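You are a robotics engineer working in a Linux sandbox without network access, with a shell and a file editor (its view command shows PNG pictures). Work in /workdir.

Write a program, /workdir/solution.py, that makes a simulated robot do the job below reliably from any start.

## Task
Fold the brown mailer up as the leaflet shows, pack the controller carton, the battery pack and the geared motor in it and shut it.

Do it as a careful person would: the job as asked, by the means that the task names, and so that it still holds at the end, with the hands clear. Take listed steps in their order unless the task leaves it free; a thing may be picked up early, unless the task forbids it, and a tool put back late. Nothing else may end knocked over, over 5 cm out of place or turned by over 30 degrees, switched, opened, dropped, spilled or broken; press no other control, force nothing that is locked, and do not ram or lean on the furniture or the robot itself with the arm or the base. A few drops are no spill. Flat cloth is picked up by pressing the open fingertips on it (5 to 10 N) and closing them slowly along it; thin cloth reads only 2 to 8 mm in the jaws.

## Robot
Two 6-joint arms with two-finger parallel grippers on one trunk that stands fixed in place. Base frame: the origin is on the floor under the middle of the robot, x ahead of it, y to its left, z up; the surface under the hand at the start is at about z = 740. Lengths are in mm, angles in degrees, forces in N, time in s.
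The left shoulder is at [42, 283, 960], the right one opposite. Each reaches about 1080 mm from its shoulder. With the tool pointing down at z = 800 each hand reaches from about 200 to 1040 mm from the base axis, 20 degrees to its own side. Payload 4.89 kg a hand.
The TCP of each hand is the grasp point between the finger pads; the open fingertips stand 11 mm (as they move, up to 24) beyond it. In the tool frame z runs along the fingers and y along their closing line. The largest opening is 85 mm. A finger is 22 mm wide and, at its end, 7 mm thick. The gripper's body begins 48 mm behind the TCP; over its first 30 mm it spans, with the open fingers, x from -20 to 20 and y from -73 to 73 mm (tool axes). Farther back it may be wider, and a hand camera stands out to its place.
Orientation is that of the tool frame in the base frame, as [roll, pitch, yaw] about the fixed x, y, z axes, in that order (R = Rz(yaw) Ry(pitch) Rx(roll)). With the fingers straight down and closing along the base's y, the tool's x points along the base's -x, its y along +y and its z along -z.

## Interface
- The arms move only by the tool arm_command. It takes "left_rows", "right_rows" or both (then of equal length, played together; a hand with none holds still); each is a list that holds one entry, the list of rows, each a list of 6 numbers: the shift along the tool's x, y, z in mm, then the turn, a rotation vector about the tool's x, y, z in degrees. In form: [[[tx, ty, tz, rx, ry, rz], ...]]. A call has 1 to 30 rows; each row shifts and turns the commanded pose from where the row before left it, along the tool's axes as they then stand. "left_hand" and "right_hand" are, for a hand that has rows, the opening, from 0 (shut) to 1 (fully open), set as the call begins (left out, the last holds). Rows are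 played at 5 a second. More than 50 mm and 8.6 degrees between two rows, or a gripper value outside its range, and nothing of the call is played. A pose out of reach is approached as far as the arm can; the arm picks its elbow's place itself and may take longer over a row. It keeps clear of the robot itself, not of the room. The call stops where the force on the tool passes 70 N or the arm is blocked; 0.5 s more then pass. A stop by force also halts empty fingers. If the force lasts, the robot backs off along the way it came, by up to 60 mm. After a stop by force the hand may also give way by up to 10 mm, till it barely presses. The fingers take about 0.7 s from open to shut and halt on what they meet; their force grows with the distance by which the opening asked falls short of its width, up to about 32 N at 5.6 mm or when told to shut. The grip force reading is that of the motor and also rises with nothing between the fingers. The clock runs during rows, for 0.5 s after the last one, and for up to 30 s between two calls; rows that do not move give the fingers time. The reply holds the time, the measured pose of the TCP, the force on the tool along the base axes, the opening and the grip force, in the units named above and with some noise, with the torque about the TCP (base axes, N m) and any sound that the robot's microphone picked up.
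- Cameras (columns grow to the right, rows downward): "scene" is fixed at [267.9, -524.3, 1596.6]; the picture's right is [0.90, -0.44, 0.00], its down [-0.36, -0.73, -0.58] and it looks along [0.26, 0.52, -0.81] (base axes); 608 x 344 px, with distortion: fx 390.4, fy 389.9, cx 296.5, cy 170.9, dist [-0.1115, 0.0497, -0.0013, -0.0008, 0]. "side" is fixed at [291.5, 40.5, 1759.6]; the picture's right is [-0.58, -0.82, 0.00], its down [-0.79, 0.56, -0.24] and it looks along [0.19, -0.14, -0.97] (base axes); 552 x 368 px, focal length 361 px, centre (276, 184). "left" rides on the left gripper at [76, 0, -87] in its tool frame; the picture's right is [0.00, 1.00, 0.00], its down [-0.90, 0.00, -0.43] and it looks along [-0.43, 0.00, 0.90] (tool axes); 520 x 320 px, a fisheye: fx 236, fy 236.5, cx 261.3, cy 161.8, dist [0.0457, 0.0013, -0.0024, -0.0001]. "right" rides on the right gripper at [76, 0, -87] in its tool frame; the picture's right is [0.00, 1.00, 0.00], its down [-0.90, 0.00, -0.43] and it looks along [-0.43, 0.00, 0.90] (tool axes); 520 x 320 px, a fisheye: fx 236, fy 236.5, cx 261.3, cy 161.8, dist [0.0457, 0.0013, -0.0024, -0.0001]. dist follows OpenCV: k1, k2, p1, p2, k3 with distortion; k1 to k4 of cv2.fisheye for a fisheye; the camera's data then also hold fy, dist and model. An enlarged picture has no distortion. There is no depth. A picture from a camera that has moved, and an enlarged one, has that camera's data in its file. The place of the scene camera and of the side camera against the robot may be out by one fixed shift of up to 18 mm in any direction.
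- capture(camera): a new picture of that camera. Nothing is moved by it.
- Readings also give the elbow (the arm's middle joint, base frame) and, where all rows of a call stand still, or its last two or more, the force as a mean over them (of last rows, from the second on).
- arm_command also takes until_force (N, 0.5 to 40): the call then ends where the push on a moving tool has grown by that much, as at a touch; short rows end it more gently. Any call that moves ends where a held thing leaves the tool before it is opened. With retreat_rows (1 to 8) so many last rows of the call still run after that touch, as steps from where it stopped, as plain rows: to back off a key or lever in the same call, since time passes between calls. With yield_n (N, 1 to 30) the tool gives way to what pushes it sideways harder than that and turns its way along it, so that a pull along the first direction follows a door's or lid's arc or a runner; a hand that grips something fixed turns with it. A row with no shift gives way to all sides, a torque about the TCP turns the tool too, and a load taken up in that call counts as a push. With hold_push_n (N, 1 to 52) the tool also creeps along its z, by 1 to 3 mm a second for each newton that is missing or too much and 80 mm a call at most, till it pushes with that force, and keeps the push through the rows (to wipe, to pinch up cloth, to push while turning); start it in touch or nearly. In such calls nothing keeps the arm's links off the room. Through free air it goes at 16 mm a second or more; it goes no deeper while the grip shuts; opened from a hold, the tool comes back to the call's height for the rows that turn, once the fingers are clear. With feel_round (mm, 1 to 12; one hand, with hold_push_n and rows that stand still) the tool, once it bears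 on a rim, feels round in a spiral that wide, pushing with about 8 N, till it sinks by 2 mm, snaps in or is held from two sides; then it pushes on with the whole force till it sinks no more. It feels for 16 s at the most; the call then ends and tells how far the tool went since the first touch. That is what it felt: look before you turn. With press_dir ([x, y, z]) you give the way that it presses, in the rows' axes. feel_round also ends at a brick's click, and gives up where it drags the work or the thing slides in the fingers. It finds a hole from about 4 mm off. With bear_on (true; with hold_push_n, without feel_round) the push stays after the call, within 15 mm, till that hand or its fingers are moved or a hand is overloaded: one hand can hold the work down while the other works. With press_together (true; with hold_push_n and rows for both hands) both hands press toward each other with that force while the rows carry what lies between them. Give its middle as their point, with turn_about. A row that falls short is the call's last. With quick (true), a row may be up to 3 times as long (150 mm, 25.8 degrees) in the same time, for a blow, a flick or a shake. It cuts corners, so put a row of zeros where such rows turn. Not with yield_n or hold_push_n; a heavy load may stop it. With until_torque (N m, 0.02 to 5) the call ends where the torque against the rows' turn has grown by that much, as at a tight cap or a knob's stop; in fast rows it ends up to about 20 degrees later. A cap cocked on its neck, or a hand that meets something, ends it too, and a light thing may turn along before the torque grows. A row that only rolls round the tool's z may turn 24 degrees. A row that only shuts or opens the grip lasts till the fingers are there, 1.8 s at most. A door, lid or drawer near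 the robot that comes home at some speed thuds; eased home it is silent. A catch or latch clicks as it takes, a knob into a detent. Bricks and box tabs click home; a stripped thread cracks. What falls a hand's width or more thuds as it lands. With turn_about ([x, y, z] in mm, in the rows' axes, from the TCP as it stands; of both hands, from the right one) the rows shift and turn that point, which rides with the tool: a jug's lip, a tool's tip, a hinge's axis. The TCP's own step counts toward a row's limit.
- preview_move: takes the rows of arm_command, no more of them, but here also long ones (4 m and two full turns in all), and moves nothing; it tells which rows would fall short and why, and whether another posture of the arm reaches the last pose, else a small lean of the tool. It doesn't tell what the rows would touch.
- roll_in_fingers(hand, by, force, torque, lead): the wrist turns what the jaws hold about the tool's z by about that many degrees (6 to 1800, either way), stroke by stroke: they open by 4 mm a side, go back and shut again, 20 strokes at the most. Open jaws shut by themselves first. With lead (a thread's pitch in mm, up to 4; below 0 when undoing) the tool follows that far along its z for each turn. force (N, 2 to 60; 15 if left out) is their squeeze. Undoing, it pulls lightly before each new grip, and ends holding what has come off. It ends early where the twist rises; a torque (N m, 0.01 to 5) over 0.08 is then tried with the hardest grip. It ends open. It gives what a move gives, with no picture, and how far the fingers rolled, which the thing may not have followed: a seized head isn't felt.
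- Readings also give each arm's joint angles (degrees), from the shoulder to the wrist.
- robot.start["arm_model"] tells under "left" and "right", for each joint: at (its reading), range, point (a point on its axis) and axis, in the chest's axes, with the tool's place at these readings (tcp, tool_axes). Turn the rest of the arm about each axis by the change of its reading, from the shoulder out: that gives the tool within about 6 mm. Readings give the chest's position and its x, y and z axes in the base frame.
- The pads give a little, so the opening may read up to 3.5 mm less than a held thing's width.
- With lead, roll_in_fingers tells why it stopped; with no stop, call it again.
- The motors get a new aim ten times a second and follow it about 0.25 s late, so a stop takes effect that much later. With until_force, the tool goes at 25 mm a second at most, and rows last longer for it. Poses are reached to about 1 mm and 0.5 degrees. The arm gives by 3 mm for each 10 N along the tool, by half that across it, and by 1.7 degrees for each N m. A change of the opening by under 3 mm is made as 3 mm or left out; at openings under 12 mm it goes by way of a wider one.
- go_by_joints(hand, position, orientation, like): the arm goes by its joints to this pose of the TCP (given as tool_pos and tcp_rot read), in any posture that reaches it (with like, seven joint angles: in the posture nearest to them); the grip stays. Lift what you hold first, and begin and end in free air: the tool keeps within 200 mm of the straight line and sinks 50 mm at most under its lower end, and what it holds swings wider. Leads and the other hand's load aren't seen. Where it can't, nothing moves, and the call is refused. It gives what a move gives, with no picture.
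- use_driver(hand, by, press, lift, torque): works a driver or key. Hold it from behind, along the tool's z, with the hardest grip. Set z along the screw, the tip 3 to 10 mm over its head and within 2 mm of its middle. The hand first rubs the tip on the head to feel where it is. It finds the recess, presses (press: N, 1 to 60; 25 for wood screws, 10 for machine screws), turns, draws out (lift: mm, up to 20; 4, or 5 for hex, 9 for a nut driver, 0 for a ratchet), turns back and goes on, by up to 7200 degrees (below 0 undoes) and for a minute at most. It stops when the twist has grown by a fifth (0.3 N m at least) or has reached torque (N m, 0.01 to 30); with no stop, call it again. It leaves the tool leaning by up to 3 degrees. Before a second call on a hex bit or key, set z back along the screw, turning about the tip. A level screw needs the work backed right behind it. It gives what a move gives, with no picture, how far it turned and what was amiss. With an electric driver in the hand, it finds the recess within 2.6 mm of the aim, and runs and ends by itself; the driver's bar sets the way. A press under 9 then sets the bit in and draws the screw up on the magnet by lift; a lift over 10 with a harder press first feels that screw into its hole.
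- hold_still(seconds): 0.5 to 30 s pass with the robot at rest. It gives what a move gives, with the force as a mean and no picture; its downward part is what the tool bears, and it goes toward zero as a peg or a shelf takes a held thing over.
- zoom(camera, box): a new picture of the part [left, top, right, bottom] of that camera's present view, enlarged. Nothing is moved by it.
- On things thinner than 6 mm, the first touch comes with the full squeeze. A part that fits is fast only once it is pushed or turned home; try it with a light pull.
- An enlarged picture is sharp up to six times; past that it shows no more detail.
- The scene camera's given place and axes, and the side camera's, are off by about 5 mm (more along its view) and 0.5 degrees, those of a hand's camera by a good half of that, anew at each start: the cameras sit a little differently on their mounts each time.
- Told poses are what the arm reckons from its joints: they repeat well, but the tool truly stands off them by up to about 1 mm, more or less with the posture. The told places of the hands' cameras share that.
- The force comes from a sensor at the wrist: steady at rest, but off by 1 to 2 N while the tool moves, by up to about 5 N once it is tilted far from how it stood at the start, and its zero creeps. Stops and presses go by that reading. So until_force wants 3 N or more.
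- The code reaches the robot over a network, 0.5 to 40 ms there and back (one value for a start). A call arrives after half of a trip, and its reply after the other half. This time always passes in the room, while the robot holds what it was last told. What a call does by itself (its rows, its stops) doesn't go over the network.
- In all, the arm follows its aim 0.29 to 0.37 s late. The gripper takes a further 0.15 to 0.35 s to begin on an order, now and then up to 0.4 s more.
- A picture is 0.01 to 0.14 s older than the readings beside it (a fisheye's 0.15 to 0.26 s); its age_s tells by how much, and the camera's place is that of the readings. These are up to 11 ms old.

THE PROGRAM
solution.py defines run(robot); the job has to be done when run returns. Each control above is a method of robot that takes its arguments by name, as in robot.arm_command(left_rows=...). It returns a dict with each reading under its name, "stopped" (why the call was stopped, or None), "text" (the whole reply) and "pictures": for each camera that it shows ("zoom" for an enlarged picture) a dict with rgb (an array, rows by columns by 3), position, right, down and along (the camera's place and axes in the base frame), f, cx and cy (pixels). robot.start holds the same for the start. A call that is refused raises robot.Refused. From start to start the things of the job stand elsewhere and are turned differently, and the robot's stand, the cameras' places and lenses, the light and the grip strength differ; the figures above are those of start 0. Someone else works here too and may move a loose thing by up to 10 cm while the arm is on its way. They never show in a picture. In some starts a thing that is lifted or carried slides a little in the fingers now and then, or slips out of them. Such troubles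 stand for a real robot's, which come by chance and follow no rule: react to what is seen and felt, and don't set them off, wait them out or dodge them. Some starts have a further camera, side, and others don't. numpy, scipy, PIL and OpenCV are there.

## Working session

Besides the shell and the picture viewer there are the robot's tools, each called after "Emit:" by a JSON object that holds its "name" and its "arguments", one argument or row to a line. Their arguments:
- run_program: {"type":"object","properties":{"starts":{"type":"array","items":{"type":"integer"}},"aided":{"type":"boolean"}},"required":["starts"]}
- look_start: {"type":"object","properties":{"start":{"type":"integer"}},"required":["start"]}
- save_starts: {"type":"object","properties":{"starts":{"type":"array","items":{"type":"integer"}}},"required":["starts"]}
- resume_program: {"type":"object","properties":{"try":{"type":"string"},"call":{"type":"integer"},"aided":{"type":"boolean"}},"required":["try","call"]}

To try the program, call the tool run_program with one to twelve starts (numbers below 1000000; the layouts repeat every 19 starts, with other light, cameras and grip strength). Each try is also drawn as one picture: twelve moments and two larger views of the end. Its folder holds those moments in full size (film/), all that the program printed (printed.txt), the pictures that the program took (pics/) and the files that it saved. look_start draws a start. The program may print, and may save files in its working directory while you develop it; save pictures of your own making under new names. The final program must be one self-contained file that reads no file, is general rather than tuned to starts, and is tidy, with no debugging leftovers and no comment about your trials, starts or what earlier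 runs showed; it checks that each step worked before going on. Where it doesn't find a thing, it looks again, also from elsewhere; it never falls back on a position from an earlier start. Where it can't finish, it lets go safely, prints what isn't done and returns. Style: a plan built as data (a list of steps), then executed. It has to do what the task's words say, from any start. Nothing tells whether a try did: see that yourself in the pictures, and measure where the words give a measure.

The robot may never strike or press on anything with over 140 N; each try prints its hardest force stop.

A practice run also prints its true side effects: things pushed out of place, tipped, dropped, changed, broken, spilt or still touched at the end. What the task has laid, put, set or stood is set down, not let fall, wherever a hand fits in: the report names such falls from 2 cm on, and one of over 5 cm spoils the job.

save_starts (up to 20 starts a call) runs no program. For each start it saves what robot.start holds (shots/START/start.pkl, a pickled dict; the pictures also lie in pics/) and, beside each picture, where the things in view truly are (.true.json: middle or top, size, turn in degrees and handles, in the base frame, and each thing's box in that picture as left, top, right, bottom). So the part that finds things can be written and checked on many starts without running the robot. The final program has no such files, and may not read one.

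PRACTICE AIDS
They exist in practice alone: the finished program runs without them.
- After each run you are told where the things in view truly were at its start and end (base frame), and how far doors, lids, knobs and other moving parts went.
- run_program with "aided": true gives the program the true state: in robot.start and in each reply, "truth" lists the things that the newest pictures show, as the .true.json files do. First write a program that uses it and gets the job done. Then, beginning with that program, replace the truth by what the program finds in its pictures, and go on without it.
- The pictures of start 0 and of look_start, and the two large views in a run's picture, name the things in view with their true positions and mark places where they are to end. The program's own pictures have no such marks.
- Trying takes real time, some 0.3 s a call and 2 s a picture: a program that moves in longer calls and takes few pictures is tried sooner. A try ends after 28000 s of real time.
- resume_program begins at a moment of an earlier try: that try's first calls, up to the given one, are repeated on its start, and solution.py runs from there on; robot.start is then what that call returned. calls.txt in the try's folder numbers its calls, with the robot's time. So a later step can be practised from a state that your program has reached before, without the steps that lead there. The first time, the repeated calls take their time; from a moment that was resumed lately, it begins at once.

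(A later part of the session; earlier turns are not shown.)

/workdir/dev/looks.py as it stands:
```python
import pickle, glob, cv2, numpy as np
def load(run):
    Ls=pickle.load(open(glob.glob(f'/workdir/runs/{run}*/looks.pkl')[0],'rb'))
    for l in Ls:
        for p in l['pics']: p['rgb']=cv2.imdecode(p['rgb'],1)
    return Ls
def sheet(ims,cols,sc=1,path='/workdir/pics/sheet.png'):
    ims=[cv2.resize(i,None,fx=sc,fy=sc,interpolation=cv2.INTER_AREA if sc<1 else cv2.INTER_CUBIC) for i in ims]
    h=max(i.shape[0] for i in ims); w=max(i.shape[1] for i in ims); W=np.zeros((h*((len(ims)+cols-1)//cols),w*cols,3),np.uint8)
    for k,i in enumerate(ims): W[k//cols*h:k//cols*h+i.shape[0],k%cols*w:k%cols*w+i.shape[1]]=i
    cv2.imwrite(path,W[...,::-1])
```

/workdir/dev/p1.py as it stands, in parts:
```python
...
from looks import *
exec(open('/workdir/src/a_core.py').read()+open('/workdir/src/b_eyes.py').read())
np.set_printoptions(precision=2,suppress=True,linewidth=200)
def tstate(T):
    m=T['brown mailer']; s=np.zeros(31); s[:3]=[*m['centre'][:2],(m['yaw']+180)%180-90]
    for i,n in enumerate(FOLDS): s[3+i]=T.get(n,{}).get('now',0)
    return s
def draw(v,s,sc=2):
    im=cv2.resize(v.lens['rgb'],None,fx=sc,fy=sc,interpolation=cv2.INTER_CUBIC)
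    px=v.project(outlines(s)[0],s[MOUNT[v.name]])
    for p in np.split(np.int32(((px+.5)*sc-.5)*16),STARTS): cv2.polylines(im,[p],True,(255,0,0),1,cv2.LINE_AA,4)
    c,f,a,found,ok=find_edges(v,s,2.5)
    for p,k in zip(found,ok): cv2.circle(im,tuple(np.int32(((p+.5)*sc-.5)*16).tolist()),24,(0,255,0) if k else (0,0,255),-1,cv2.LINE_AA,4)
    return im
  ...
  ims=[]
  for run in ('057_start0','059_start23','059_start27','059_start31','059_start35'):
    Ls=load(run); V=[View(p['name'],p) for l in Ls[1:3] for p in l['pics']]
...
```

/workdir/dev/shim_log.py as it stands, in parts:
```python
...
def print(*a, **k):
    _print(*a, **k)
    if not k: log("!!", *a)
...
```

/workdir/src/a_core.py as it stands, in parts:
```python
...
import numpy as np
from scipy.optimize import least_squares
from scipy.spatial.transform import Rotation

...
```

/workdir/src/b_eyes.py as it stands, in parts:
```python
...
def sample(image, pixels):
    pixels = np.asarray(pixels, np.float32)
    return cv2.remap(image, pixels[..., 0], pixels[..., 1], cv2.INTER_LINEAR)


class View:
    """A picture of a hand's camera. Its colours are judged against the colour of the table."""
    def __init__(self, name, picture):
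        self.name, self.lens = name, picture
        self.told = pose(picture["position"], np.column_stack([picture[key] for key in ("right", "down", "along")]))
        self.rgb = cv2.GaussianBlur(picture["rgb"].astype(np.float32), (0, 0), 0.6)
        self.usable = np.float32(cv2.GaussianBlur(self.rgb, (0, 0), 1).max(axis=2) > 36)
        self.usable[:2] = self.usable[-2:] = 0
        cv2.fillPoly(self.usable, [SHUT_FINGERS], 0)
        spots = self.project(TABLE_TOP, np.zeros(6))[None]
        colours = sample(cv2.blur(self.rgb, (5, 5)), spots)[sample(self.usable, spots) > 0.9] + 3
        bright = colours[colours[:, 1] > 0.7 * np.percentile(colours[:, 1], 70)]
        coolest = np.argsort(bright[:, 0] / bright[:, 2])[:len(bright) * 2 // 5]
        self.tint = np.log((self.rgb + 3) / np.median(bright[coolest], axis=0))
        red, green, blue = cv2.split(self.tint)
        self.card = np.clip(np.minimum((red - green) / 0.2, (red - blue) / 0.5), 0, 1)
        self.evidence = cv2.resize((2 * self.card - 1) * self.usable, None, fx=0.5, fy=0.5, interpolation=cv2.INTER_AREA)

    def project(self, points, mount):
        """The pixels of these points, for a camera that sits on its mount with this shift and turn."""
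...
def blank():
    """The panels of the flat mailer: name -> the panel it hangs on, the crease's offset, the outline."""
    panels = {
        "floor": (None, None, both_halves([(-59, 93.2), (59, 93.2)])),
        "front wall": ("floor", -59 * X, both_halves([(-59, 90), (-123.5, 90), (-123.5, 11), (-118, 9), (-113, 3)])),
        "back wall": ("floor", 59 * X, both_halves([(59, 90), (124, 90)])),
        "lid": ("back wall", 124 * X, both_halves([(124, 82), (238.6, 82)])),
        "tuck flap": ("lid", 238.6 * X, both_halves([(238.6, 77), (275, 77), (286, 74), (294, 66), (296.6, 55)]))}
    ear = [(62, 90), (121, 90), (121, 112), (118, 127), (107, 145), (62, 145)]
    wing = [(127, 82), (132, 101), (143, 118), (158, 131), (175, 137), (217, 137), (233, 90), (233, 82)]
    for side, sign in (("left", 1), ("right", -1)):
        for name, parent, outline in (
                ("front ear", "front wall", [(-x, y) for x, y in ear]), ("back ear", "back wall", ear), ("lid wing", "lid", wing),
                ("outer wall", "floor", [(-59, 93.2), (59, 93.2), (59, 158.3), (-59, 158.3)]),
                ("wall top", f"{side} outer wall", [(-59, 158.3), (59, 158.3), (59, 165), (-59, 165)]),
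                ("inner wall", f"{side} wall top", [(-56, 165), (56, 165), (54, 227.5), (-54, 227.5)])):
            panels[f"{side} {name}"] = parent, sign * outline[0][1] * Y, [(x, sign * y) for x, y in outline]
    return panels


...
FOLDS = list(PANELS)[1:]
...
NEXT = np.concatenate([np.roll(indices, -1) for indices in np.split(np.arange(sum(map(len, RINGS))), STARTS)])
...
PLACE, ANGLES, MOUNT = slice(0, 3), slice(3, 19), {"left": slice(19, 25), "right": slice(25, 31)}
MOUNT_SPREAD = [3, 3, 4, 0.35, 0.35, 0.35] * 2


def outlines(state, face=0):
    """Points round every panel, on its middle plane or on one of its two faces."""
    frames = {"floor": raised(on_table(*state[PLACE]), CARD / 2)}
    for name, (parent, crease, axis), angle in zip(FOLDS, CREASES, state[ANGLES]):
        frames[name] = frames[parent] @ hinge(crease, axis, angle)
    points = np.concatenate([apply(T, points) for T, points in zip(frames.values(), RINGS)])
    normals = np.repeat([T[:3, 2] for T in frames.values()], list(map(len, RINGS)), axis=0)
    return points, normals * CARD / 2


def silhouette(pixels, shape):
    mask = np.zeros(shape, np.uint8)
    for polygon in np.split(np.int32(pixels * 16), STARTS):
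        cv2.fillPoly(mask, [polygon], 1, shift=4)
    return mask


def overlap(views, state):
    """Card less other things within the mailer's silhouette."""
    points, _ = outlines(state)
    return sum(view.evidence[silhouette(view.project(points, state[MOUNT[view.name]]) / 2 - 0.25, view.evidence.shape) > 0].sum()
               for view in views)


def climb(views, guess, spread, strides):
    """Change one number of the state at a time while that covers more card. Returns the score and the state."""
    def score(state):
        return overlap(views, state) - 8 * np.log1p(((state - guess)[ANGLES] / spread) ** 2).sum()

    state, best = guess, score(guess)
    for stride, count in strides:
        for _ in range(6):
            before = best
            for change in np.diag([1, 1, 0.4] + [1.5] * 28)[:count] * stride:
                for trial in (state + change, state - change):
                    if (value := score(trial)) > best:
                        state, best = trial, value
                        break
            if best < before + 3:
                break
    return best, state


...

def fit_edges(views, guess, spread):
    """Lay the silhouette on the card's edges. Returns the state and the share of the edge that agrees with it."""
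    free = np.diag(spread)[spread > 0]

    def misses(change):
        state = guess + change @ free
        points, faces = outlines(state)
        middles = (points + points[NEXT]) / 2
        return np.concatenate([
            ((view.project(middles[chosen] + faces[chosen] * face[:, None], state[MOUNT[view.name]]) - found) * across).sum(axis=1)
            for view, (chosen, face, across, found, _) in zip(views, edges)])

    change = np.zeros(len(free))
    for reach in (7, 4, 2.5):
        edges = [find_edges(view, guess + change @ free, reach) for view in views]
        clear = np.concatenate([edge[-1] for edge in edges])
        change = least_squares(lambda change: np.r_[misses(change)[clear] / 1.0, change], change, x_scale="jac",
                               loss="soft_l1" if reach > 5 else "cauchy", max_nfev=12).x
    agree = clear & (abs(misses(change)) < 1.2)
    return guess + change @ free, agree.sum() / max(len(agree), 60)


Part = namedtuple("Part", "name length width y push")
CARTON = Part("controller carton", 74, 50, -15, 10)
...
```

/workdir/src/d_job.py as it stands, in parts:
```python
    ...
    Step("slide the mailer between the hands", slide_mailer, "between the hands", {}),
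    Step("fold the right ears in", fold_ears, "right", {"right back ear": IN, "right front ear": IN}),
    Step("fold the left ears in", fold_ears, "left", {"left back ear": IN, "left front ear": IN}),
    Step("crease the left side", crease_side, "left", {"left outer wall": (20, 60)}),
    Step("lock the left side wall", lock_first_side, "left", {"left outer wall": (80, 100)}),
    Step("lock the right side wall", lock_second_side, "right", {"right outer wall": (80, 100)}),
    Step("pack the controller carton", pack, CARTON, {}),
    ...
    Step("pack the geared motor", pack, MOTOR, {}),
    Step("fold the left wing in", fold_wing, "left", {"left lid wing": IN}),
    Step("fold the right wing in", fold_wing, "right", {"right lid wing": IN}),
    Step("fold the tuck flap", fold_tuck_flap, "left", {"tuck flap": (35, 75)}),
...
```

```bash
cd /workdir && python - <<'E'
s=open('src/b_eyes.py').read()
s=s.replace("ear = [(62, 90), (121, 90), (121, 112), (118, 127), (107, 145), (62, 145)]","ear = [(62, 90), (121, 90), (121, 112), (119.5, 120), (106, 145), (62, 145)]")
s=s.replace("wing = [(127, 82), (132, 101), (143, 118), (158, 131), (175, 137), (217, 137), (233, 90), (233, 82)]","wing = [(127, 82), (132, 101), (145, 117), (160, 129), (177, 138), (213, 138), (232, 82)]\n    tabs = [(42, 227.5), (40, 231.5), (22, 231.5), (20, 227.5), (-20, 227.5), (-22, 231.5), (-40, 231.5), (-42, 227.5)]")
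s=s.replace("[(-59, 93.2), (59, 93.2), (59, 158.3), (-59, 158.3)]","[(-60, 93.2), (60, 93.2), (60, 158.3), (-60, 158.3)]")
s=s.replace("[(-59, 158.3), (59, 158.3), (59, 165), (-59, 165)]","[(-57, 158.3), (57, 158.3), (57, 165), (-57, 165)]")
s=s.replace("[(-56, 165), (56, 165), (54, 227.5), (-54, 227.5)]","[(-56, 165), (56, 165), (53.5, 227.5), *tabs, (-53.5, 227.5)]")
s=s.replace("def fit_edges(views, guess, spread):","def fit_edges(views, start, guess, spread):")
s=s.replace("    change = np.zeros(len(free))\n","    change = (start - guess)[spread > 0] / spread[spread > 0]\n")
open('src/b_eyes.py','w').write(s)
E
cat > dev/p3.py <<'E'
from p1 import *
def locked(side): return {f"{side} outer wall": (90, 6), f"{side} wall top": (92, 9), f"{side} inner wall": (87, 9)}
NOM={'front wall':{"front wall":(79,20)},'back wall':{"back wall":(72,18),"lid":(12,25)},
 'right back ear':{"right back ear":(85,30),"right front ear":(85,30)},'left back ear':{"left back ear":(85,30),"left front ear":(85,30)},
 'c':{"left outer wall":(42,20)},'left outer wall':{**locked('left'),"front wall":(87,6),"back wall":(87,6),"lid":(-28,25)},
 'right outer wall':{**locked('right'),"front wall":(89,3),"back wall":(89,3)},
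 'left lid wing':{'left lid wing':(88,30),'lid':(-17,20)},'right lid wing':{'right lid wing':(88,30)},'tuck flap':{'tuck flap':(51,20)},'lid':{'lid':(91,6),'tuck flap':(88,15)}}
def follow(V,state,expected,wanted):
    exp={**expected,**wanted}; nominal,slack=np.array([exp[f] for f in FOLDS]).T
    after=np.r_[state[:3],nominal,state[19:]]; spread=slack/3
    res=[(*climb(V,g,spread,((24,3),(8,3),(8,19),(3,19))),g) for g in ([after,state,(after+state)/2] if wanted else [after])]
    res[0]=(res[0][0]+25,*res[0][1:])
    k=max(range(len(res)),key=lambda i:res[i][0]); _,s,g=res[k]; g=np.r_[s[:3],g[3:]]
    s2,q=fit_edges(V,s,g,np.r_[30,30,15,spread,[0]*12])
    return s2,q,k,[round(r[0]-res[0][0]) for r in res]
ims=[]
for run in sys.argv[1:] or ('057_start0','059_start23','059_start27','059_start31','059_start35'):
    Ls=load(run); V=[View(p['name'],p) for l in Ls[1:3] for p in l['pics']]
    t=tstate(Ls[2]['truth']); t[ANGLES]=0
    s,q=fit_edges(V,t,t,np.r_[50,50,20,[0]*16,MOUNT_SPREAD]); print(run,s[:3]-t[:3],round(q,2),s[19:])
    expected={f:(0,15) for f in FOLDS}
    for i,l in enumerate(Ls[3:]):
        if l['tag']!='mailer': continue
        key=next(iter(l['folds']),None)
        if key=='left outer wall' and l['folds'][key][1]<70: key='c'
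        wanted=NOM.get(key,{}); t=tstate(l['truth']); V=[View(p['name'],p) for p in l['pics']]
        s[:3]=t[:3]+np.random.randn(3)*[10,10,4]; t0=time.time()
        s,q,k,sc=follow(V,s,expected,wanted)
        if all(abs(s[3+FOLDS.index(f)]-a)<=b for f,(a,b) in wanted.items()): expected.update(wanted)
        else: print('FAIL',end='')
        print('  ',i+3,key,(s[:3]-t[:3]).round(1),round(q,2),k,sc,'%.1fs'%(time.time()-t0),' '.join('%s=%.0f/%.0f'%(''.join(w[0] for w in f.split()),a,b) for f,a,b in zip(FOLDS,s[ANGLES],t[ANGLES]) if abs(a-b)>3.5))
E
cd dev && python p3.py
```

```text
057_start0 [1.8  0.78 0.77] 0.97 [-1.37 -0.56  2.19 -0.07  0.54 -0.3  -1.24  3.21  5.19 -0.04  0.58 -0.18]
FAIL   3 front wall [1.7 0.9 0.7] 1.0 1 [0, 95, -24] 0.5s 
   4 front wall [ 1.7  0.5 -0.1] 0.99 0 [0, -279, -67] 0.6s 
   5 back wall [ 1.5 -0.7  0.1] 0.89 0 [0, -283, -334] 0.6s 
   6 None [2.  0.  0.3] 0.6 0 [0] 0.2s bw=66/74 l=8/13 lbe=8/-0 llw=19/0 rbe=9/-0 rlw=20/0
   7 None [1.8 0.7 0.5] 0.96 0 [0] 0.2s 
   8 right back ear [1.9 0.4 0.3] 0.96 1 [0, 48, -113] 0.6s 
FAIL   9 left back ear [1.9 1.1 0.2] 0.87 1 [0, 138, 81] 0.5s lfe=40/86 lbe=-53/85
   10 c [1.7 0.5 0.6] 0.97 2 [0, -309, 132] 0.8s lfe=39/86
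FAIL   11 left outer wall [1.5 0.6 0.7] 0.88 2 [0, 144, 244] 0.8s lfe=53/86 lbe=605/85 lwt=49/54 rbe=91/86
FAIL   12 left outer wall [1.3 1.4 0.6] 0.89 1 [0, 509, 11] 0.6s lfe=60/86 lbe=594/85 llw=4/-0 low=55/51 liw=47/63 rbe=82/73
FAIL   13 left outer wall [ 1.6  0.8 -0.3] 0.92 1 [0, 322, 261] 0.7s lfe=59/86 lbe=594/96 llw=5/-0 low=56/51 liw=47/63 rbe=76/69
059_start23 [-0.64 -0.04 -0.4 ] 0.99 [ 1.85  3.71  1.24  0.36 -0.23  0.28  0.92  4.23 -1.27  0.21  0.19  0.32]
059_start27 [-1.2   0.41 -0.26] 1.0 [ 0.75  0.07  2.27 -0.46  0.01 -0.36  1.48  2.03 -3.12  0.    0.21 -0.29]
   3 front wall [-1.8  0.6  0.5] 0.95 0 [0, -567, -16] 0.7s 
   4 back wall [-2.4  0.9  0.4] 0.84 0 [0, -2046, -518] 0.7s lfe=3/-1
   6 None [-2.2  0.9  0.4] 0.85 0 [0] 0.4s lfe=3/-1
   7 None [-1.   1.5  0.1] 0.87 0 [0] 0.2s 
FAIL   8 right back ear [-1.6  2.2 -0. ] 0.84 2 [0, 6, 11] 0.5s rfe=41/86
FAIL   9 left back ear [-0.9  1.6  0.1] 0.81 1 [0, 258, 253] 0.6s lbe=-79/85 rfe=76/86
   10 c [-1.   1.5  0.1] 0.84 0 [0, -174, -59] 0.7s lfe=41/87 lbe=225/85 rfe=40/86
   11 left outer wall [-1.7  1.5  0.5] 0.91 0 [0, -490, -165] 0.7s lfe=66/90 lbe=81/90 low=95/90 rfe=22/86 rbe=45/85
   12 right outer wall [-2.2  0.6  0.1] 0.87 0 [0, -1142, -37] 0.7s lfe=17/90 lbe=79/90 low=95/90 rfe=17/90 rbe=22/90 row=95/90
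   15 None [-1.9  0.7  0. ] 0.88 0 [0] 0.4s lfe=444/90 lbe=82/90 low=96/90 rfe=75/90 rbe=21/90 row=94/90
   18 None [-1.9  0.7  0.1] 0.86 0 [0] 0.4s lfe=198/90 lbe=24/90 low=96/90 rfe=83/90 rbe=69/90 row=95/90
   21 None [-2.   0.9  0.1] 0.84 0 [0] 0.4s lfe=426/90 lbe=80/90 low=95/90 rfe=57/90 rbe=64/90 row=95/90
   22 left lid wing [-1.6  0.6  0.1] 0.87 0 [0, -678, -323] 0.6s lfe=13/90 lbe=19/90 llw=91/87 low=96/90 rfe=15/90 rbe=19/90 row=95/90
FAIL   23 right lid wing [-2.   1.2 -0.2] 0.87 1 [0, 59, 22] 0.5s lfe=57/90 lbe=18/90 llw=91/87 low=96/90 rfe=16/90 rbe=15/90 rlw=35/90 row=94/90
   24 tuck flap [-1.5  0.7 -0.5] 0.9 2 [0, -341, 26] 0.6s lfe=64/90 lbe=18/90 low=95/90 rfe=16/90 rbe=13/90 rlw=36/90 row=94/90
FAIL   25 lid [-1.5  0.4 -0.1] 0.87 1 [0, 18, -63] 0.7s l=10/91 tf=48/88 lfe=86/90 lbe=15/90 llw=162/89 low=95/90 rfe=19/90 rbe=12/90 rlw=35/89 row=94/90
059_start31 [ 0.44 -0.66 -0.15] 1.0 [ 0.95  4.99  0.43  0.26  0.18 -0.13 -0.69  3.08 -2.57  0.13  0.32 -0.29]
   3 front wall [ 1.  -0.6  0.4] 0.98 0 [0, -779, -60] 0.6s 
   4 back wall [ 0.9 -1.3 -0.2] 0.94 0 [0, -1306, -2627] 0.7s 
   6 None [ 1.2 -1.3 -0.2] 0.93 0 [0] 0.3s bw=72/77 l=19/11 lbe=4/-1 rlw=4/0
   7 None [1.  0.3 0.4] 0.94 0 [0] 0.3s 
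FAIL   8 right back ear [ 0.9 -0.4  0.1] 0.89 1 [0, 49, 42] 0.6s rfe=35/86 rbe=-2292/85
FAIL   9 left back ear [ 0.8 -0.6  0.1] 0.9 1 [0, 152, 40] 0.7s lfe=91/86 lbe=47/85 rfe=34/86 rbe=-2297/85
   10 c [ 1.5 -0.2  0.2] 0.91 2 [0, -131, 136] 0.6s lfe=47/86 lbe=47/85 rfe=34/86 rbe=-1216/85
   11 left outer wall [ 0.8 -0.2  0.5] 0.85 0 [0, -432, -94] 0.7s lfe=72/90 lbe=69/90 low=95/90 rfe=22/86 rbe=54/85
   12 right outer wall [ 0.1 -0.3  0. ] 0.81 0 [0, -1134, -81] 0.6s lfe=442/90 lbe=80/90 low=95/90 rfe=240/90 rbe=24/90 row=96/90
   15 None [ 0.8 -0.3 -0. ] 0.77 0 [0] 0.3s lfe=57/90 lbe=68/90 low=94/90 rfe=203/90 rbe=23/90 row=95/90
   18 None [ 0.7 -0.4 -0. ] 0.82 0 [0] 0.3s l=-24/-27 lfe=67/90 lbe=71/90 low=95/90 rfe=68/90 rbe=72/90 row=95/90
   21 None [ 0.  -0.3 -0. ] 0.83 0 [0] 0.4s l=-23/-27 lfe=796/90 lbe=25/90 low=96/90 rfe=439/90 rbe=60/90 row=95/90
   22 left lid wing [ 1.  -0.3  0.3] 0.88 0 [0, -544, -229] 0.6s tf=-4/0 lfe=57/90 lbe=18/90 llw=92/86 low=94/90 rfe=417/90 rbe=41/90
   23 right lid wing [ 1.  -0.6  0.2] 0.92 1 [0, 97, 68] 0.6s tf=-5/-0 lbe=17/90 llw=91/86 low=95/90 rfe=445/90 rbe=41/90
   24 tuck flap [ 0.6 -0.2 -0.2] 0.94 2 [0, -209, 22] 0.6s lfe=85/90 lbe=15/90 llw=92/86 low=96/90 rfe=183/90 rbe=15/90 row=95/90
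FAIL   25 lid [-0.4 -0.4 -0.2] 0.86 0 [0, -417, -116] 0.6s l=84/91 tf=84/88 lfe=17/90 lbe=213/90 low=95/90 rfe=18/90 rbe=14/90 row=95/90
059_start35 [-0.99 -0.26 -0.24] 0.98 [-1.55  3.45  2.37  0.35 -0.26  0.4   2.62  1.42 -1.06  0.12  0.03  0.07]
   3 front wall [-0.9 -0.  -0.6] 0.98 0 [0, -431, -59] 0.4s 
   4 back wall [-1.7  0.5  0.7] 0.82 0 [0, -1180, -1820] 0.8s l=14/10 lfe=9/-1 liw=4/-0
   6 None [-2.2  0.2  0.6] 0.84 0 [0] 0.3s lfe=9/-1
   8 None [-1.7  0.4  0.6] 0.86 0 [0] 0.3s l=14/10 lfe=9/-1
   9 None [-0.6 -0.5 -0. ] 0.91 0 [0] 0.3s 
FAIL   10 right back ear [-1.  -1.  -0.1] 0.91 1 [0, 81, -29] 0.5s rfe=93/86 rbe=52/86
   11 left back ear [-1.  -1.  -0.6] 0.95 1 [0, 406, 348] 0.5s rfe=93/86
   12 c [-0.7 -0.   0.1] 0.94 2 [0, -356, 20] 0.6s liw=5/1 rbe=48/85
FAIL   13 left outer wall [-1.2 -0.3  0. ] 0.9 2 [0, 787, 804] 0.7s lwt=46/59 liw=14/2 rfe=46/86 rbe=62/85 row=10/5
FAIL   14 left outer wall [-1.6 -1.  -0.6] 0.92 1 [0, 441, 268] 0.6s lbe=90/86 low=24/37 lwt=50/63 liw=15/1 rfe=93/86 rbe=93/86 rwt=-3/1
FAIL   15 left outer wall [-1.  -0.  -0.4] 0.91 1 [0, 327, 49] 0.6s lbe=90/86 lwt=50/64 liw=14/1 rfe=94/86 rbe=93/86 rwt=-4/1
```

```bash
cd /workdir/dev && cat > p4.py <<'E'
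from p1 import *
Ls=load('059_start31'); V=[View(p['name'],p) for l in Ls[1:3] for p in l['pics']]
t=tstate(Ls[2]['truth']); t[ANGLES]=0
s,q=fit_edges(V,t,t,np.r_[50,50,20,[0]*16,MOUNT_SPREAD]); ims=[]
for i in (8,12,25):
    l=Ls[i]; t=tstate(l['truth']); t[19:]=s[19:]; V=[View(p['name'],p) for p in l['pics']]; print(t[ANGLES])
    u,q=fit_edges(V,t,t,np.r_[50,50,20,[0]*28])
    ims+=[draw(v,u,4)[60:900,720:1400] if v.name=='left' else draw(v,u,4)[60:900,680:1360] for v in V]
sheet(ims,3,.9)
E
python p4.py
```

```text
[80.26 68.84  9.9   0.6  -0.7  -1.2   0.1   0.2   1.    0.   86.2  85.2   0.1   0.2  -0.   -0.  ]
[ 88.85  88.85 -27.3   -0.3   89.5   89.5   -0.3   89.6   92.7   86.7   89.5   89.5   -0.1   89.6   93.    86.3 ]
[89.43 91.15 91.2  88.4  89.5  89.5  89.1  89.6  91.8  87.6  89.5  89.5  89.1  89.6  92.8  86.5 ]
```

View /workdir/pics/sheet.png

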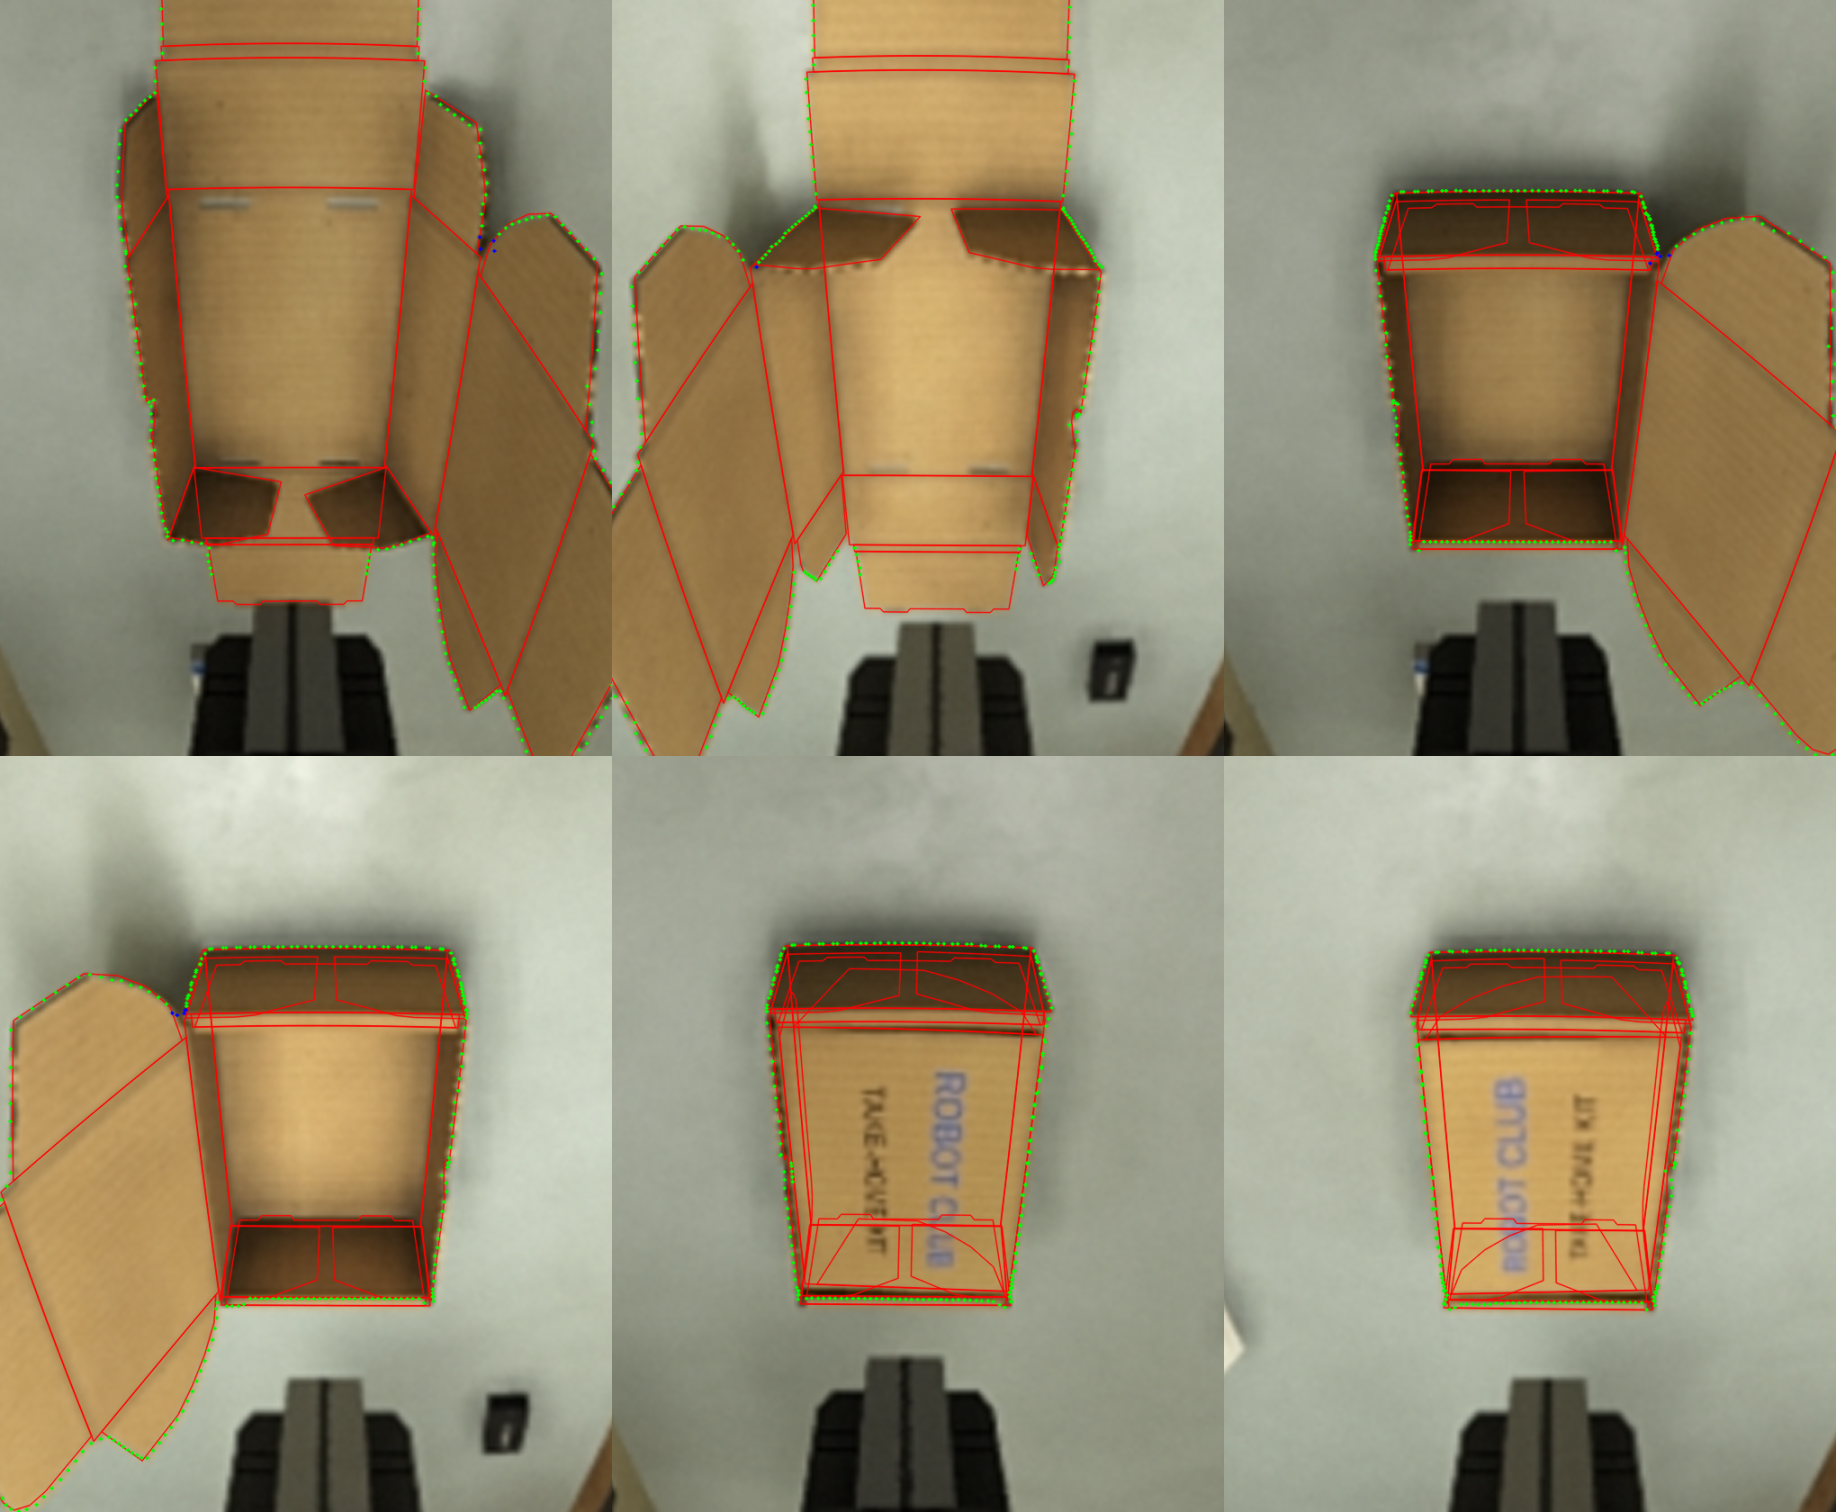

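```bash
cd /workdir && python - <<'E'
s=open('src/a_core.py').read()
s=s.replace("from scipy.optimize import least_squares\n","")
open('src/a_core.py','w').write(s)
s=open('src/b_eyes.py').read()
a=s.index('def climb'); b=s.index('Part = namedtuple')
s=s[:a]+'''def climb(views, guess, spread):
    """Change one number of the state at a time while that covers more card. Returns the score and the state."""
    def score(state):
        return overlap(views, state) - 20 * np.log1p(((state - guess)[ANGLES] / (spread + 0.01)) ** 2).sum()

    changes = np.diag([1, 1, 0.4] + [1.5] * 28)
    shifts, bends = list(changes[PLACE]), list(changes[ANGLES][spread > 2])
    state, best = guess, score(guess)
    for stride, moves in ((24, shifts), (8, shifts), (3, shifts), (8, shifts + bends), (3, shifts + bends)):
        for _ in range(6):
            before = best
            for move in moves:
                for trial in (state + stride * move, state - stride * move):
                    if (value := score(trial)) > best:
                        state, best = trial, value
                        break
            if best < before + 3:
                break
    return best, state


def find_edges(view, state, reach):
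    """Where the card really ends, across the silhouette that the state predicts."""
    points, faces = outlines(state)
    mount = state[MOUNT[view.name]]
    corners = view.project(points, mount)
    pixels, across = (corners + corners[NEXT]) / 2, (corners[NEXT] - corners)[:, ::-1] * (1, -1)
    across /= np.linalg.norm(across, axis=1, keepdims=True) + 1e-9
    mask = np.float32(silhouette(corners, view.card.shape))
    behind, ahead = sample(mask, pixels[:, None] + across[:, None] * np.array([[-2.2], [2.2]])).T
    across *= np.sign(behind - ahead)[:, None]
    face = np.sign(((view.project(points + faces, mount) - corners) * across).sum(axis=1))

    offsets = np.arange(-reach - 2.5, reach + 2.6, 0.5)
    line = pixels[:, None] + across[:, None] * offsets[:, None]
    shown = (abs(behind - ahead) > 0.85) & (sample(view.usable, line).min(axis=1) > 0.5)
    rgb, card, offsets = sample(view.rgb, line), sample(view.card, line), offsets[5:-5]
    strength = np.linalg.norm(rgb[:, 6:-4] - rgb[:, 4:-6], axis=2) * np.clip(card[:, 3:-7] - card[:, 7:-3], 0, 0.5)
    peak = np.argmax(strength / (1 + (offsets / reach) ** 2), axis=1)
    weight = strength ** 2 * (abs(np.arange(len(offsets)) - peak[:, None]) <= 2) + 1e-9
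    found = pixels + across * (weight @ offsets / weight.sum(axis=1))[:, None]
    clear = (card[:, :-10] - card[:, 10:])[np.arange(len(peak)), peak] > 0.35
    return Edges(np.flatnonzero(shown), face[shown, None], across[shown], found[shown], clear[shown])


def fit_edges(views, start, guess, spread):
    """Lay the silhouette on the card's edges. Returns the state and the share of the edge that agrees with it."""
    def misses(change):
        state = guess + change @ free
        points, faces = outlines(state)
        middles, result = (points + points[NEXT]) / 2, []
        for view, edge in zip(views, edges):
            pixels = view.project(middles[edge.indices] + faces[edge.indices] * edge.face, state[MOUNT[view.name]])
            result += [((pixels - edge.found) * edge.across).sum(axis=1)]
        return np.concatenate(result)

    free, change = np.diag(spread)[spread > 0], (start - guess)[spread > 0] / spread[spread > 0]
    for reach in (8, 7, 5, 4, 3, 2.5, 2.5):
        edges = [find_edges(view, guess + change @ free, reach) for view in views]
        miss, clear, unit = misses(change), np.concatenate([edge.clear for edge in edges]), np.eye(len(free))
        slope = np.array([misses(change + 0.01 * step) - miss for step in unit]) / 0.01
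        weighted = slope * 0.5 * clear / (1 + (3 * miss / reach) ** 2)
        change = change - np.linalg.solve(weighted @ slope.T + unit, weighted @ miss + change)
    return guess + change @ free, (clear & (abs(misses(change)) < 1.2)).sum() / max(len(clear), 60)


'''+s[b:]
s=s.replace("MOUNT_SPREAD = [3, 3, 4, 0.35, 0.35, 0.35] * 2\n","MOUNT_SPREAD = [3, 3, 4, 0.35, 0.35, 0.35] * 2\nEdges = namedtuple(\"Edges\", \"indices face across found clear\")\n")
s=s.replace("(2 * self.card - 1) * self.usable","(2.5 * self.card - 1.7) * self.usable")
s=s.replace("def outlines(state, face=0):\n    \"\"\"Points round every panel, on its middle plane or on one of its two faces.\"\"\"","def outlines(state):\n    \"\"\"Points round the middle plane of every panel, and the steps from there to the panel's face.\"\"\"")
open('src/b_eyes.py','w').write(s)
s=open('dev/p3.py').read()
s=s.replace("climb(V,g,spread,((24,3),(8,3),(8,19),(3,19)))","climb(V,g,spread)").replace("res[0][0]+25","res[0][0]+0")
s=s.replace('''f"{side} outer wall": (90, 6), f"{side} wall top": (92, 9), f"{side} inner wall": (87, 9)}''','''f"{side} outer wall": (89.5, 3), f"{side} wall top": (92.5, 3), f"{side} inner wall": (86.5, 3),f"{side} front ear":(89.5,3),f"{side} back ear":(89.5,3)}''')
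s=s.replace("        s[:3]=t[:3]+np","        if wanted: print('      undone:',follow(prevV,s,expected,wanted)[1:])\n        prevV=V; s[:3]=t[:3]+np").replace("expected={f:(0,15) for f in FOLDS}","expected={f:(0,15) for f in FOLDS}; prevV=V[2:]")
s=s.replace("return s2,q,k","return s2,round(float(q),2),k")
open('dev/p3.py','w').write(s)
E
cd dev && python p3.py 057_start0 059_start27 059_start31 059_start35 | awk '/undone/{u=$0; sub(/ +undone: /,"",u); next}{print $0, " U" u; u=""}'
```

```text
057_start0 [1.8  0.61 0.61] 1.0 [-0.65 -0.82  2.25 -0.13  0.43 -0.22  0.21  2.02  4.42 -0.13  0.37 -0.08]  U
FAIL   3 front wall [1.7 0.7 0.6] 1.0 1 [0, 220, 13] 0.4s   U(1.0, 1, [0, 231, 35])
   4 front wall [ 1.7  0.5 -0.3] 0.99 0 [0, -231, -79] 0.5s   U(1.0, 1, [0, 213, 42])
   5 back wall [ 1.5 -1.1 -0.2] 0.9 0 [0, -414, -3593] 0.6s bw=67/74 l=24/13 tf=-4/-1 lbe=6/-0 llw=5/0 rbe=6/-0 rlw=6/0  U(0.99, 1, [0, 3459, 3319])
   6 None [ 1.4 -0.6 -0.1] 0.92 0 [0] 0.2s   U
   7 None [1.6 0.6 0.3] 0.97 0 [0] 0.2s   U
FAIL   8 right back ear [1.8 0.  0.1] 0.94 2 [0, -122, 21] 0.5s rfe=47/86 rbe=49/86  U(0.97, 1, [0, 286, 111])
FAIL   9 left back ear [1.7 0.5 0.1] 0.93 1 [0, 206, 195] 0.6s lfe=34/86 lbe=46/85 rfe=48/86 rbe=49/86  U(0.94, 1, [0, 623, 288])
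   10 c [1.5 0.2 0.4] 0.88 2 [0, -203, 286] 0.5s lfe=24/86 lbe=32/85 rfe=33/86 rbe=40/85  U(0.92, 1, [0, 714, 404])
FAIL   11 left outer wall [1.5 0.3 0.5] 0.71 2 [0, -57, 508] 0.5s lfe=57/86 lbe=61/85 low=67/51 lwt=48/54 liw=44/49 rfe=28/87 rbe=34/86  U(0.9, 1, [0, 958, 127])
FAIL   12 left outer wall [1.4 1.3 0.3] 0.73 1 [0, 716, 456] 0.4s lfe=57/86 lbe=61/85 llw=3/-0 low=66/51 liw=44/63 rfe=26/77 rbe=48/73  U(0.75, 1, [0, 703, 435])
FAIL   13 left outer wall [ 2.2  2.1 -0.9] 0.81 1 [0, 750, 454] 0.4s lfe=57/86 lbe=61/96 llw=5/-0 low=64/51 liw=44/63 rfe=24/79 rbe=56/69  U(0.77, 1, [0, 681, 441])
059_start27 [-0.95 -0.11 -0.38] 1.0 [ 1.36  0.4   2.44 -0.43 -0.07 -0.27  1.61  1.46 -3.5  -0.    0.14 -0.2 ]  U
   3 front wall [-1.6 -0.   0.4] 0.95 0 [0, -467, -149] 0.6s   U(1.0, 1, [0, 85, 21])
   4 back wall [-2.1  0.2  0.2] 0.91 0 [0, -1703, -1079] 0.6s   U(0.95, 1, [0, 2939, 2787])
   6 None [-2.1  0.2  0.2] 0.89 0 [0] 0.3s   U
   7 None [-0.8  0.9  0. ] 0.91 0 [0] 0.2s   U
FAIL   8 right back ear [-1.4  1.6 -0.1] 0.85 2 [0, 46, 96] 0.6s rfe=49/86 rbe=47/85  U(0.9, 1, [0, 251, 23])
FAIL   9 left back ear [-0.7  1.  -0. ] 0.86 2 [0, 128, 172] 0.6s lfe=50/87 lbe=46/85 rfe=32/86 rbe=40/85  U(0.85, 1, [0, 675, 319])
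   10 c [-0.8  0.9 -0. ] 0.85 2 [0, -137, 189] 0.5s lfe=34/87 lbe=36/85 rfe=28/86 rbe=34/85  U(0.87, 1, [0, 450, 115])
   11 left outer wall [-1.2  0.9  0.4] 0.92 0 [0, -1868, -414] 0.4s rfe=13/86 rbe=15/85  U(0.88, 1, [0, 1164, 268])
   12 right outer wall [-1.1 -0.   0. ] 0.94 0 [0, -2382, -599] 0.2s   U(0.93, 1, [0, 876, 200])
   15 None [-0.9 -0.1  0. ] 0.92 0 [0] 0.1s   U
   18 None [-0.9  0.   0.1] 0.93 0 [0] 0.1s   U
   21 None [-1.   0.1  0. ] 0.92 0 [0] 0.1s   U
   22 left lid wing [-1.  -0.1 -0. ] 0.95 0 [0, -467, -437] 0.3s   U(0.93, 1, [0, 964, 775])
FAIL   23 right lid wing [-1.9  0.6 -0.3] 0.93 2 [0, 97, 101] 0.3s rlw=50/90  U(0.95, 1, [0, 462, 312])
   24 tuck flap [-1.3  0.2 -0.6] 0.95 2 [0, -108, 124] 0.3s rlw=35/90  U(0.93, 1, [0, 401, 214])
FAIL   25 lid [-1.6 -0.1 -0.2] 0.93 0 [0, -2141, -495] 0.2s l=84/91 tf=83/88 rlw=-17/89  U(0.95, 1, [0, 1436, -276])
059_start31 [ 0.42 -0.72 -0.22] 1.0 [ 1.47  3.61  0.42  0.12  0.11 -0.1  -0.16  2.35 -2.95  0.06  0.24 -0.24]  U
   3 front wall [ 1.  -0.8  0.4] 1.0 0 [0, -610, -68] 0.5s   U(1.0, 1, [0, 534, 467])
   4 back wall [ 1.2 -1.4 -0.2] 0.97 0 [0, -1319, -1213] 0.8s   U(1.0, 1, [0, 3620, 3481])
   6 None [ 1.3 -1.4 -0.2] 0.98 0 [0] 0.2s   U
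   7 None [0.9 0.4 0.3] 0.97 0 [0] 0.2s   U
FAIL   8 right back ear [ 0.8 -0.4  0. ] 0.95 2 [0, 44, 134] 0.5s rfe=48/86 rbe=47/85  U(0.97, 1, [0, 304, 39])
FAIL   9 left back ear [ 0.8 -0.9  0.1] 0.93 1 [0, 196, 163] 0.6s lfe=32/86 lbe=44/85 rfe=50/86 rbe=46/85  U(0.95, 1, [0, 634, 237])
   10 c [ 1.4 -0.1  0. ] 0.9 2 [0, -161, 283] 0.5s lfe=24/86 lbe=35/85 rfe=31/86 rbe=38/85  U(0.93, 1, [0, 452, 135])
   11 left outer wall [ 1.3 -0.1  0.3] 0.9 0 [0, -1757, -411] 0.4s rfe=13/86 rbe=15/85  U(0.91, 1, [0, 979, 108])
   12 right outer wall [ 1.1 -0.5  0.1] 0.92 0 [0, -2382, -726] 0.2s   U(0.89, 1, [0, 980, 184])
   15 None [ 1.5 -0.4 -0. ] 0.91 0 [0] 0.1s   U
   18 None [ 1.7 -0.4  0. ] 0.91 0 [0] 0.1s   U
   21 None [ 1.5 -0.3  0. ] 0.9 0 [0] 0.1s   U
   22 left lid wing [ 1.5 -0.5  0.2] 0.95 0 [0, -339, -47] 0.3s   U(0.91, 1, [0, 946, 721])
FAIL   23 right lid wing [ 1.1 -0.5 -0. ] 0.94 1 [0, 204, 192] 0.3s tf=-5/-0 rlw=37/89  U(0.96, 1, [0, 473, 306])
   24 tuck flap [ 1.  -0.2 -0.4] 0.94 2 [0, 42, 151] 0.3s llw=90/86 rlw=36/88  U(0.94, 1, [0, 333, 152])
FAIL   25 lid [-0.2 -0.4 -0.3] 0.93 0 [0, -2365, -51] 0.2s l=84/91 tf=84/88 rlw=-17/89  U(0.94, 1, [0, 1344, -75])
059_start35 [-0.83 -0.18 -0.19] 0.98 [-1.55  2.15  2.01  0.23 -0.22  0.34  1.81  1.01 -0.94  0.07  0.11  0.06]  U
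   3 front wall [-0.7  0.1 -0.5] 0.97 0 [0, -464, -56] 0.4s   U(0.97, 1, [0, 316, 51])
   4 back wall [-0.4  0.1  0.3] 0.92 0 [0, -2543, -1263] 0.8s l=14/10 lfe=3/-1  U(0.97, 1, [0, 3106, 2988])
   6 None [-1.1  0.4  0.4] 0.91 0 [0] 0.2s lfe=4/-1  U
   8 None [-0.8  0.6  0.4] 0.92 0 [0] 0.2s l=14/10 lfe=3/-1  U
   9 None [-0.4 -0.3  0. ] 0.94 0 [0] 0.3s   U
FAIL   10 right back ear [-0.8 -0.6 -0. ] 0.92 1 [0, 204, 180] 0.5s rfe=33/86 rbe=44/86  U(0.94, 1, [0, 542, 220])
FAIL   11 left back ear [-0.8 -0.8 -0.5] 0.9 1 [0, 288, 220] 0.6s lfe=34/85 lbe=43/86 rfe=35/86 rbe=47/85  U(0.92, 1, [0, 678, 206])
   12 c [-0.5  0.1  0.2] 0.86 2 [0, 13, 404] 0.5s lfe=25/85 lbe=35/86 rfe=29/86 rbe=38/85  U(0.9, 1, [0, 516, 127])
FAIL   13 left outer wall [-1. -0.  0.] 0.81 1 [0, 1053, 502] 0.4s lfe=25/84 lbe=35/85 low=43/17 lwt=1/59 rfe=34/86 rbe=47/85  U(0.88, 1, [0, 1221, 414])
FAIL   14 left outer wall [-1.6 -1.2 -0.4] 0.8 1 [0, 480, 431] 0.3s lfe=26/84 lbe=36/86 low=47/37 lwt=4/63 rfe=34/86 rbe=48/86  U(0.83, 1, [0, 1121, 518])
FAIL   15 left outer wall [-0.9  0.  -0.3] 0.81 1 [0, 825, 390] 0.4s lfe=26/84 lbe=36/86 low=47/22 lwt=4/64 rfe=34/86 rbe=48/86  U(0.8, 1, [0, 909, 459])
```

```bash
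cd /workdir/dev && cat > p4.py <<'E'
from p1 import *
Ls=load('059_start31'); V=[View(p['name'],p) for l in Ls[1:3] for p in l['pics']]
t=tstate(Ls[2]['truth']); t[ANGLES]=0
s,q=fit_edges(V,t,t,np.r_[50,50,20,[0]*16,MOUNT_SPREAD]); ims=[]
for i in (9,23):
    l=Ls[i]; t=tstate(l['truth']); t[19:]=s[19:]; V=[View(p['name'],p) for p in l['pics']]
    u,q=fit_edges(V,t,t,np.r_[50,50,20,[0]*28])
    w=u.copy()
    for f in ('left front ear','right front ear','left back ear','right back ear','right lid wing'):
        if w[3+FOLDS.index(f)]>50: w[3+FOLDS.index(f)]=35
    print(overlap(V,u),overlap(V,w))
    for x in (u,w):
      for v in V:
        m=silhouette(v.project(outlines(x)[0],x[MOUNT[v.name]])/2-.25,v.evidence.shape)
        e=np.uint8((v.evidence+1.7)*100); im=np.dstack([e,e,m*255]); ims.append(cv2.resize(im[:130,80:180],None,fx=4,fy=4,interpolation=0))
sheet(ims,4,1)
E
python p4.py
```

```text
7378.1567 7244.401
3326.9666 3025.2676
```

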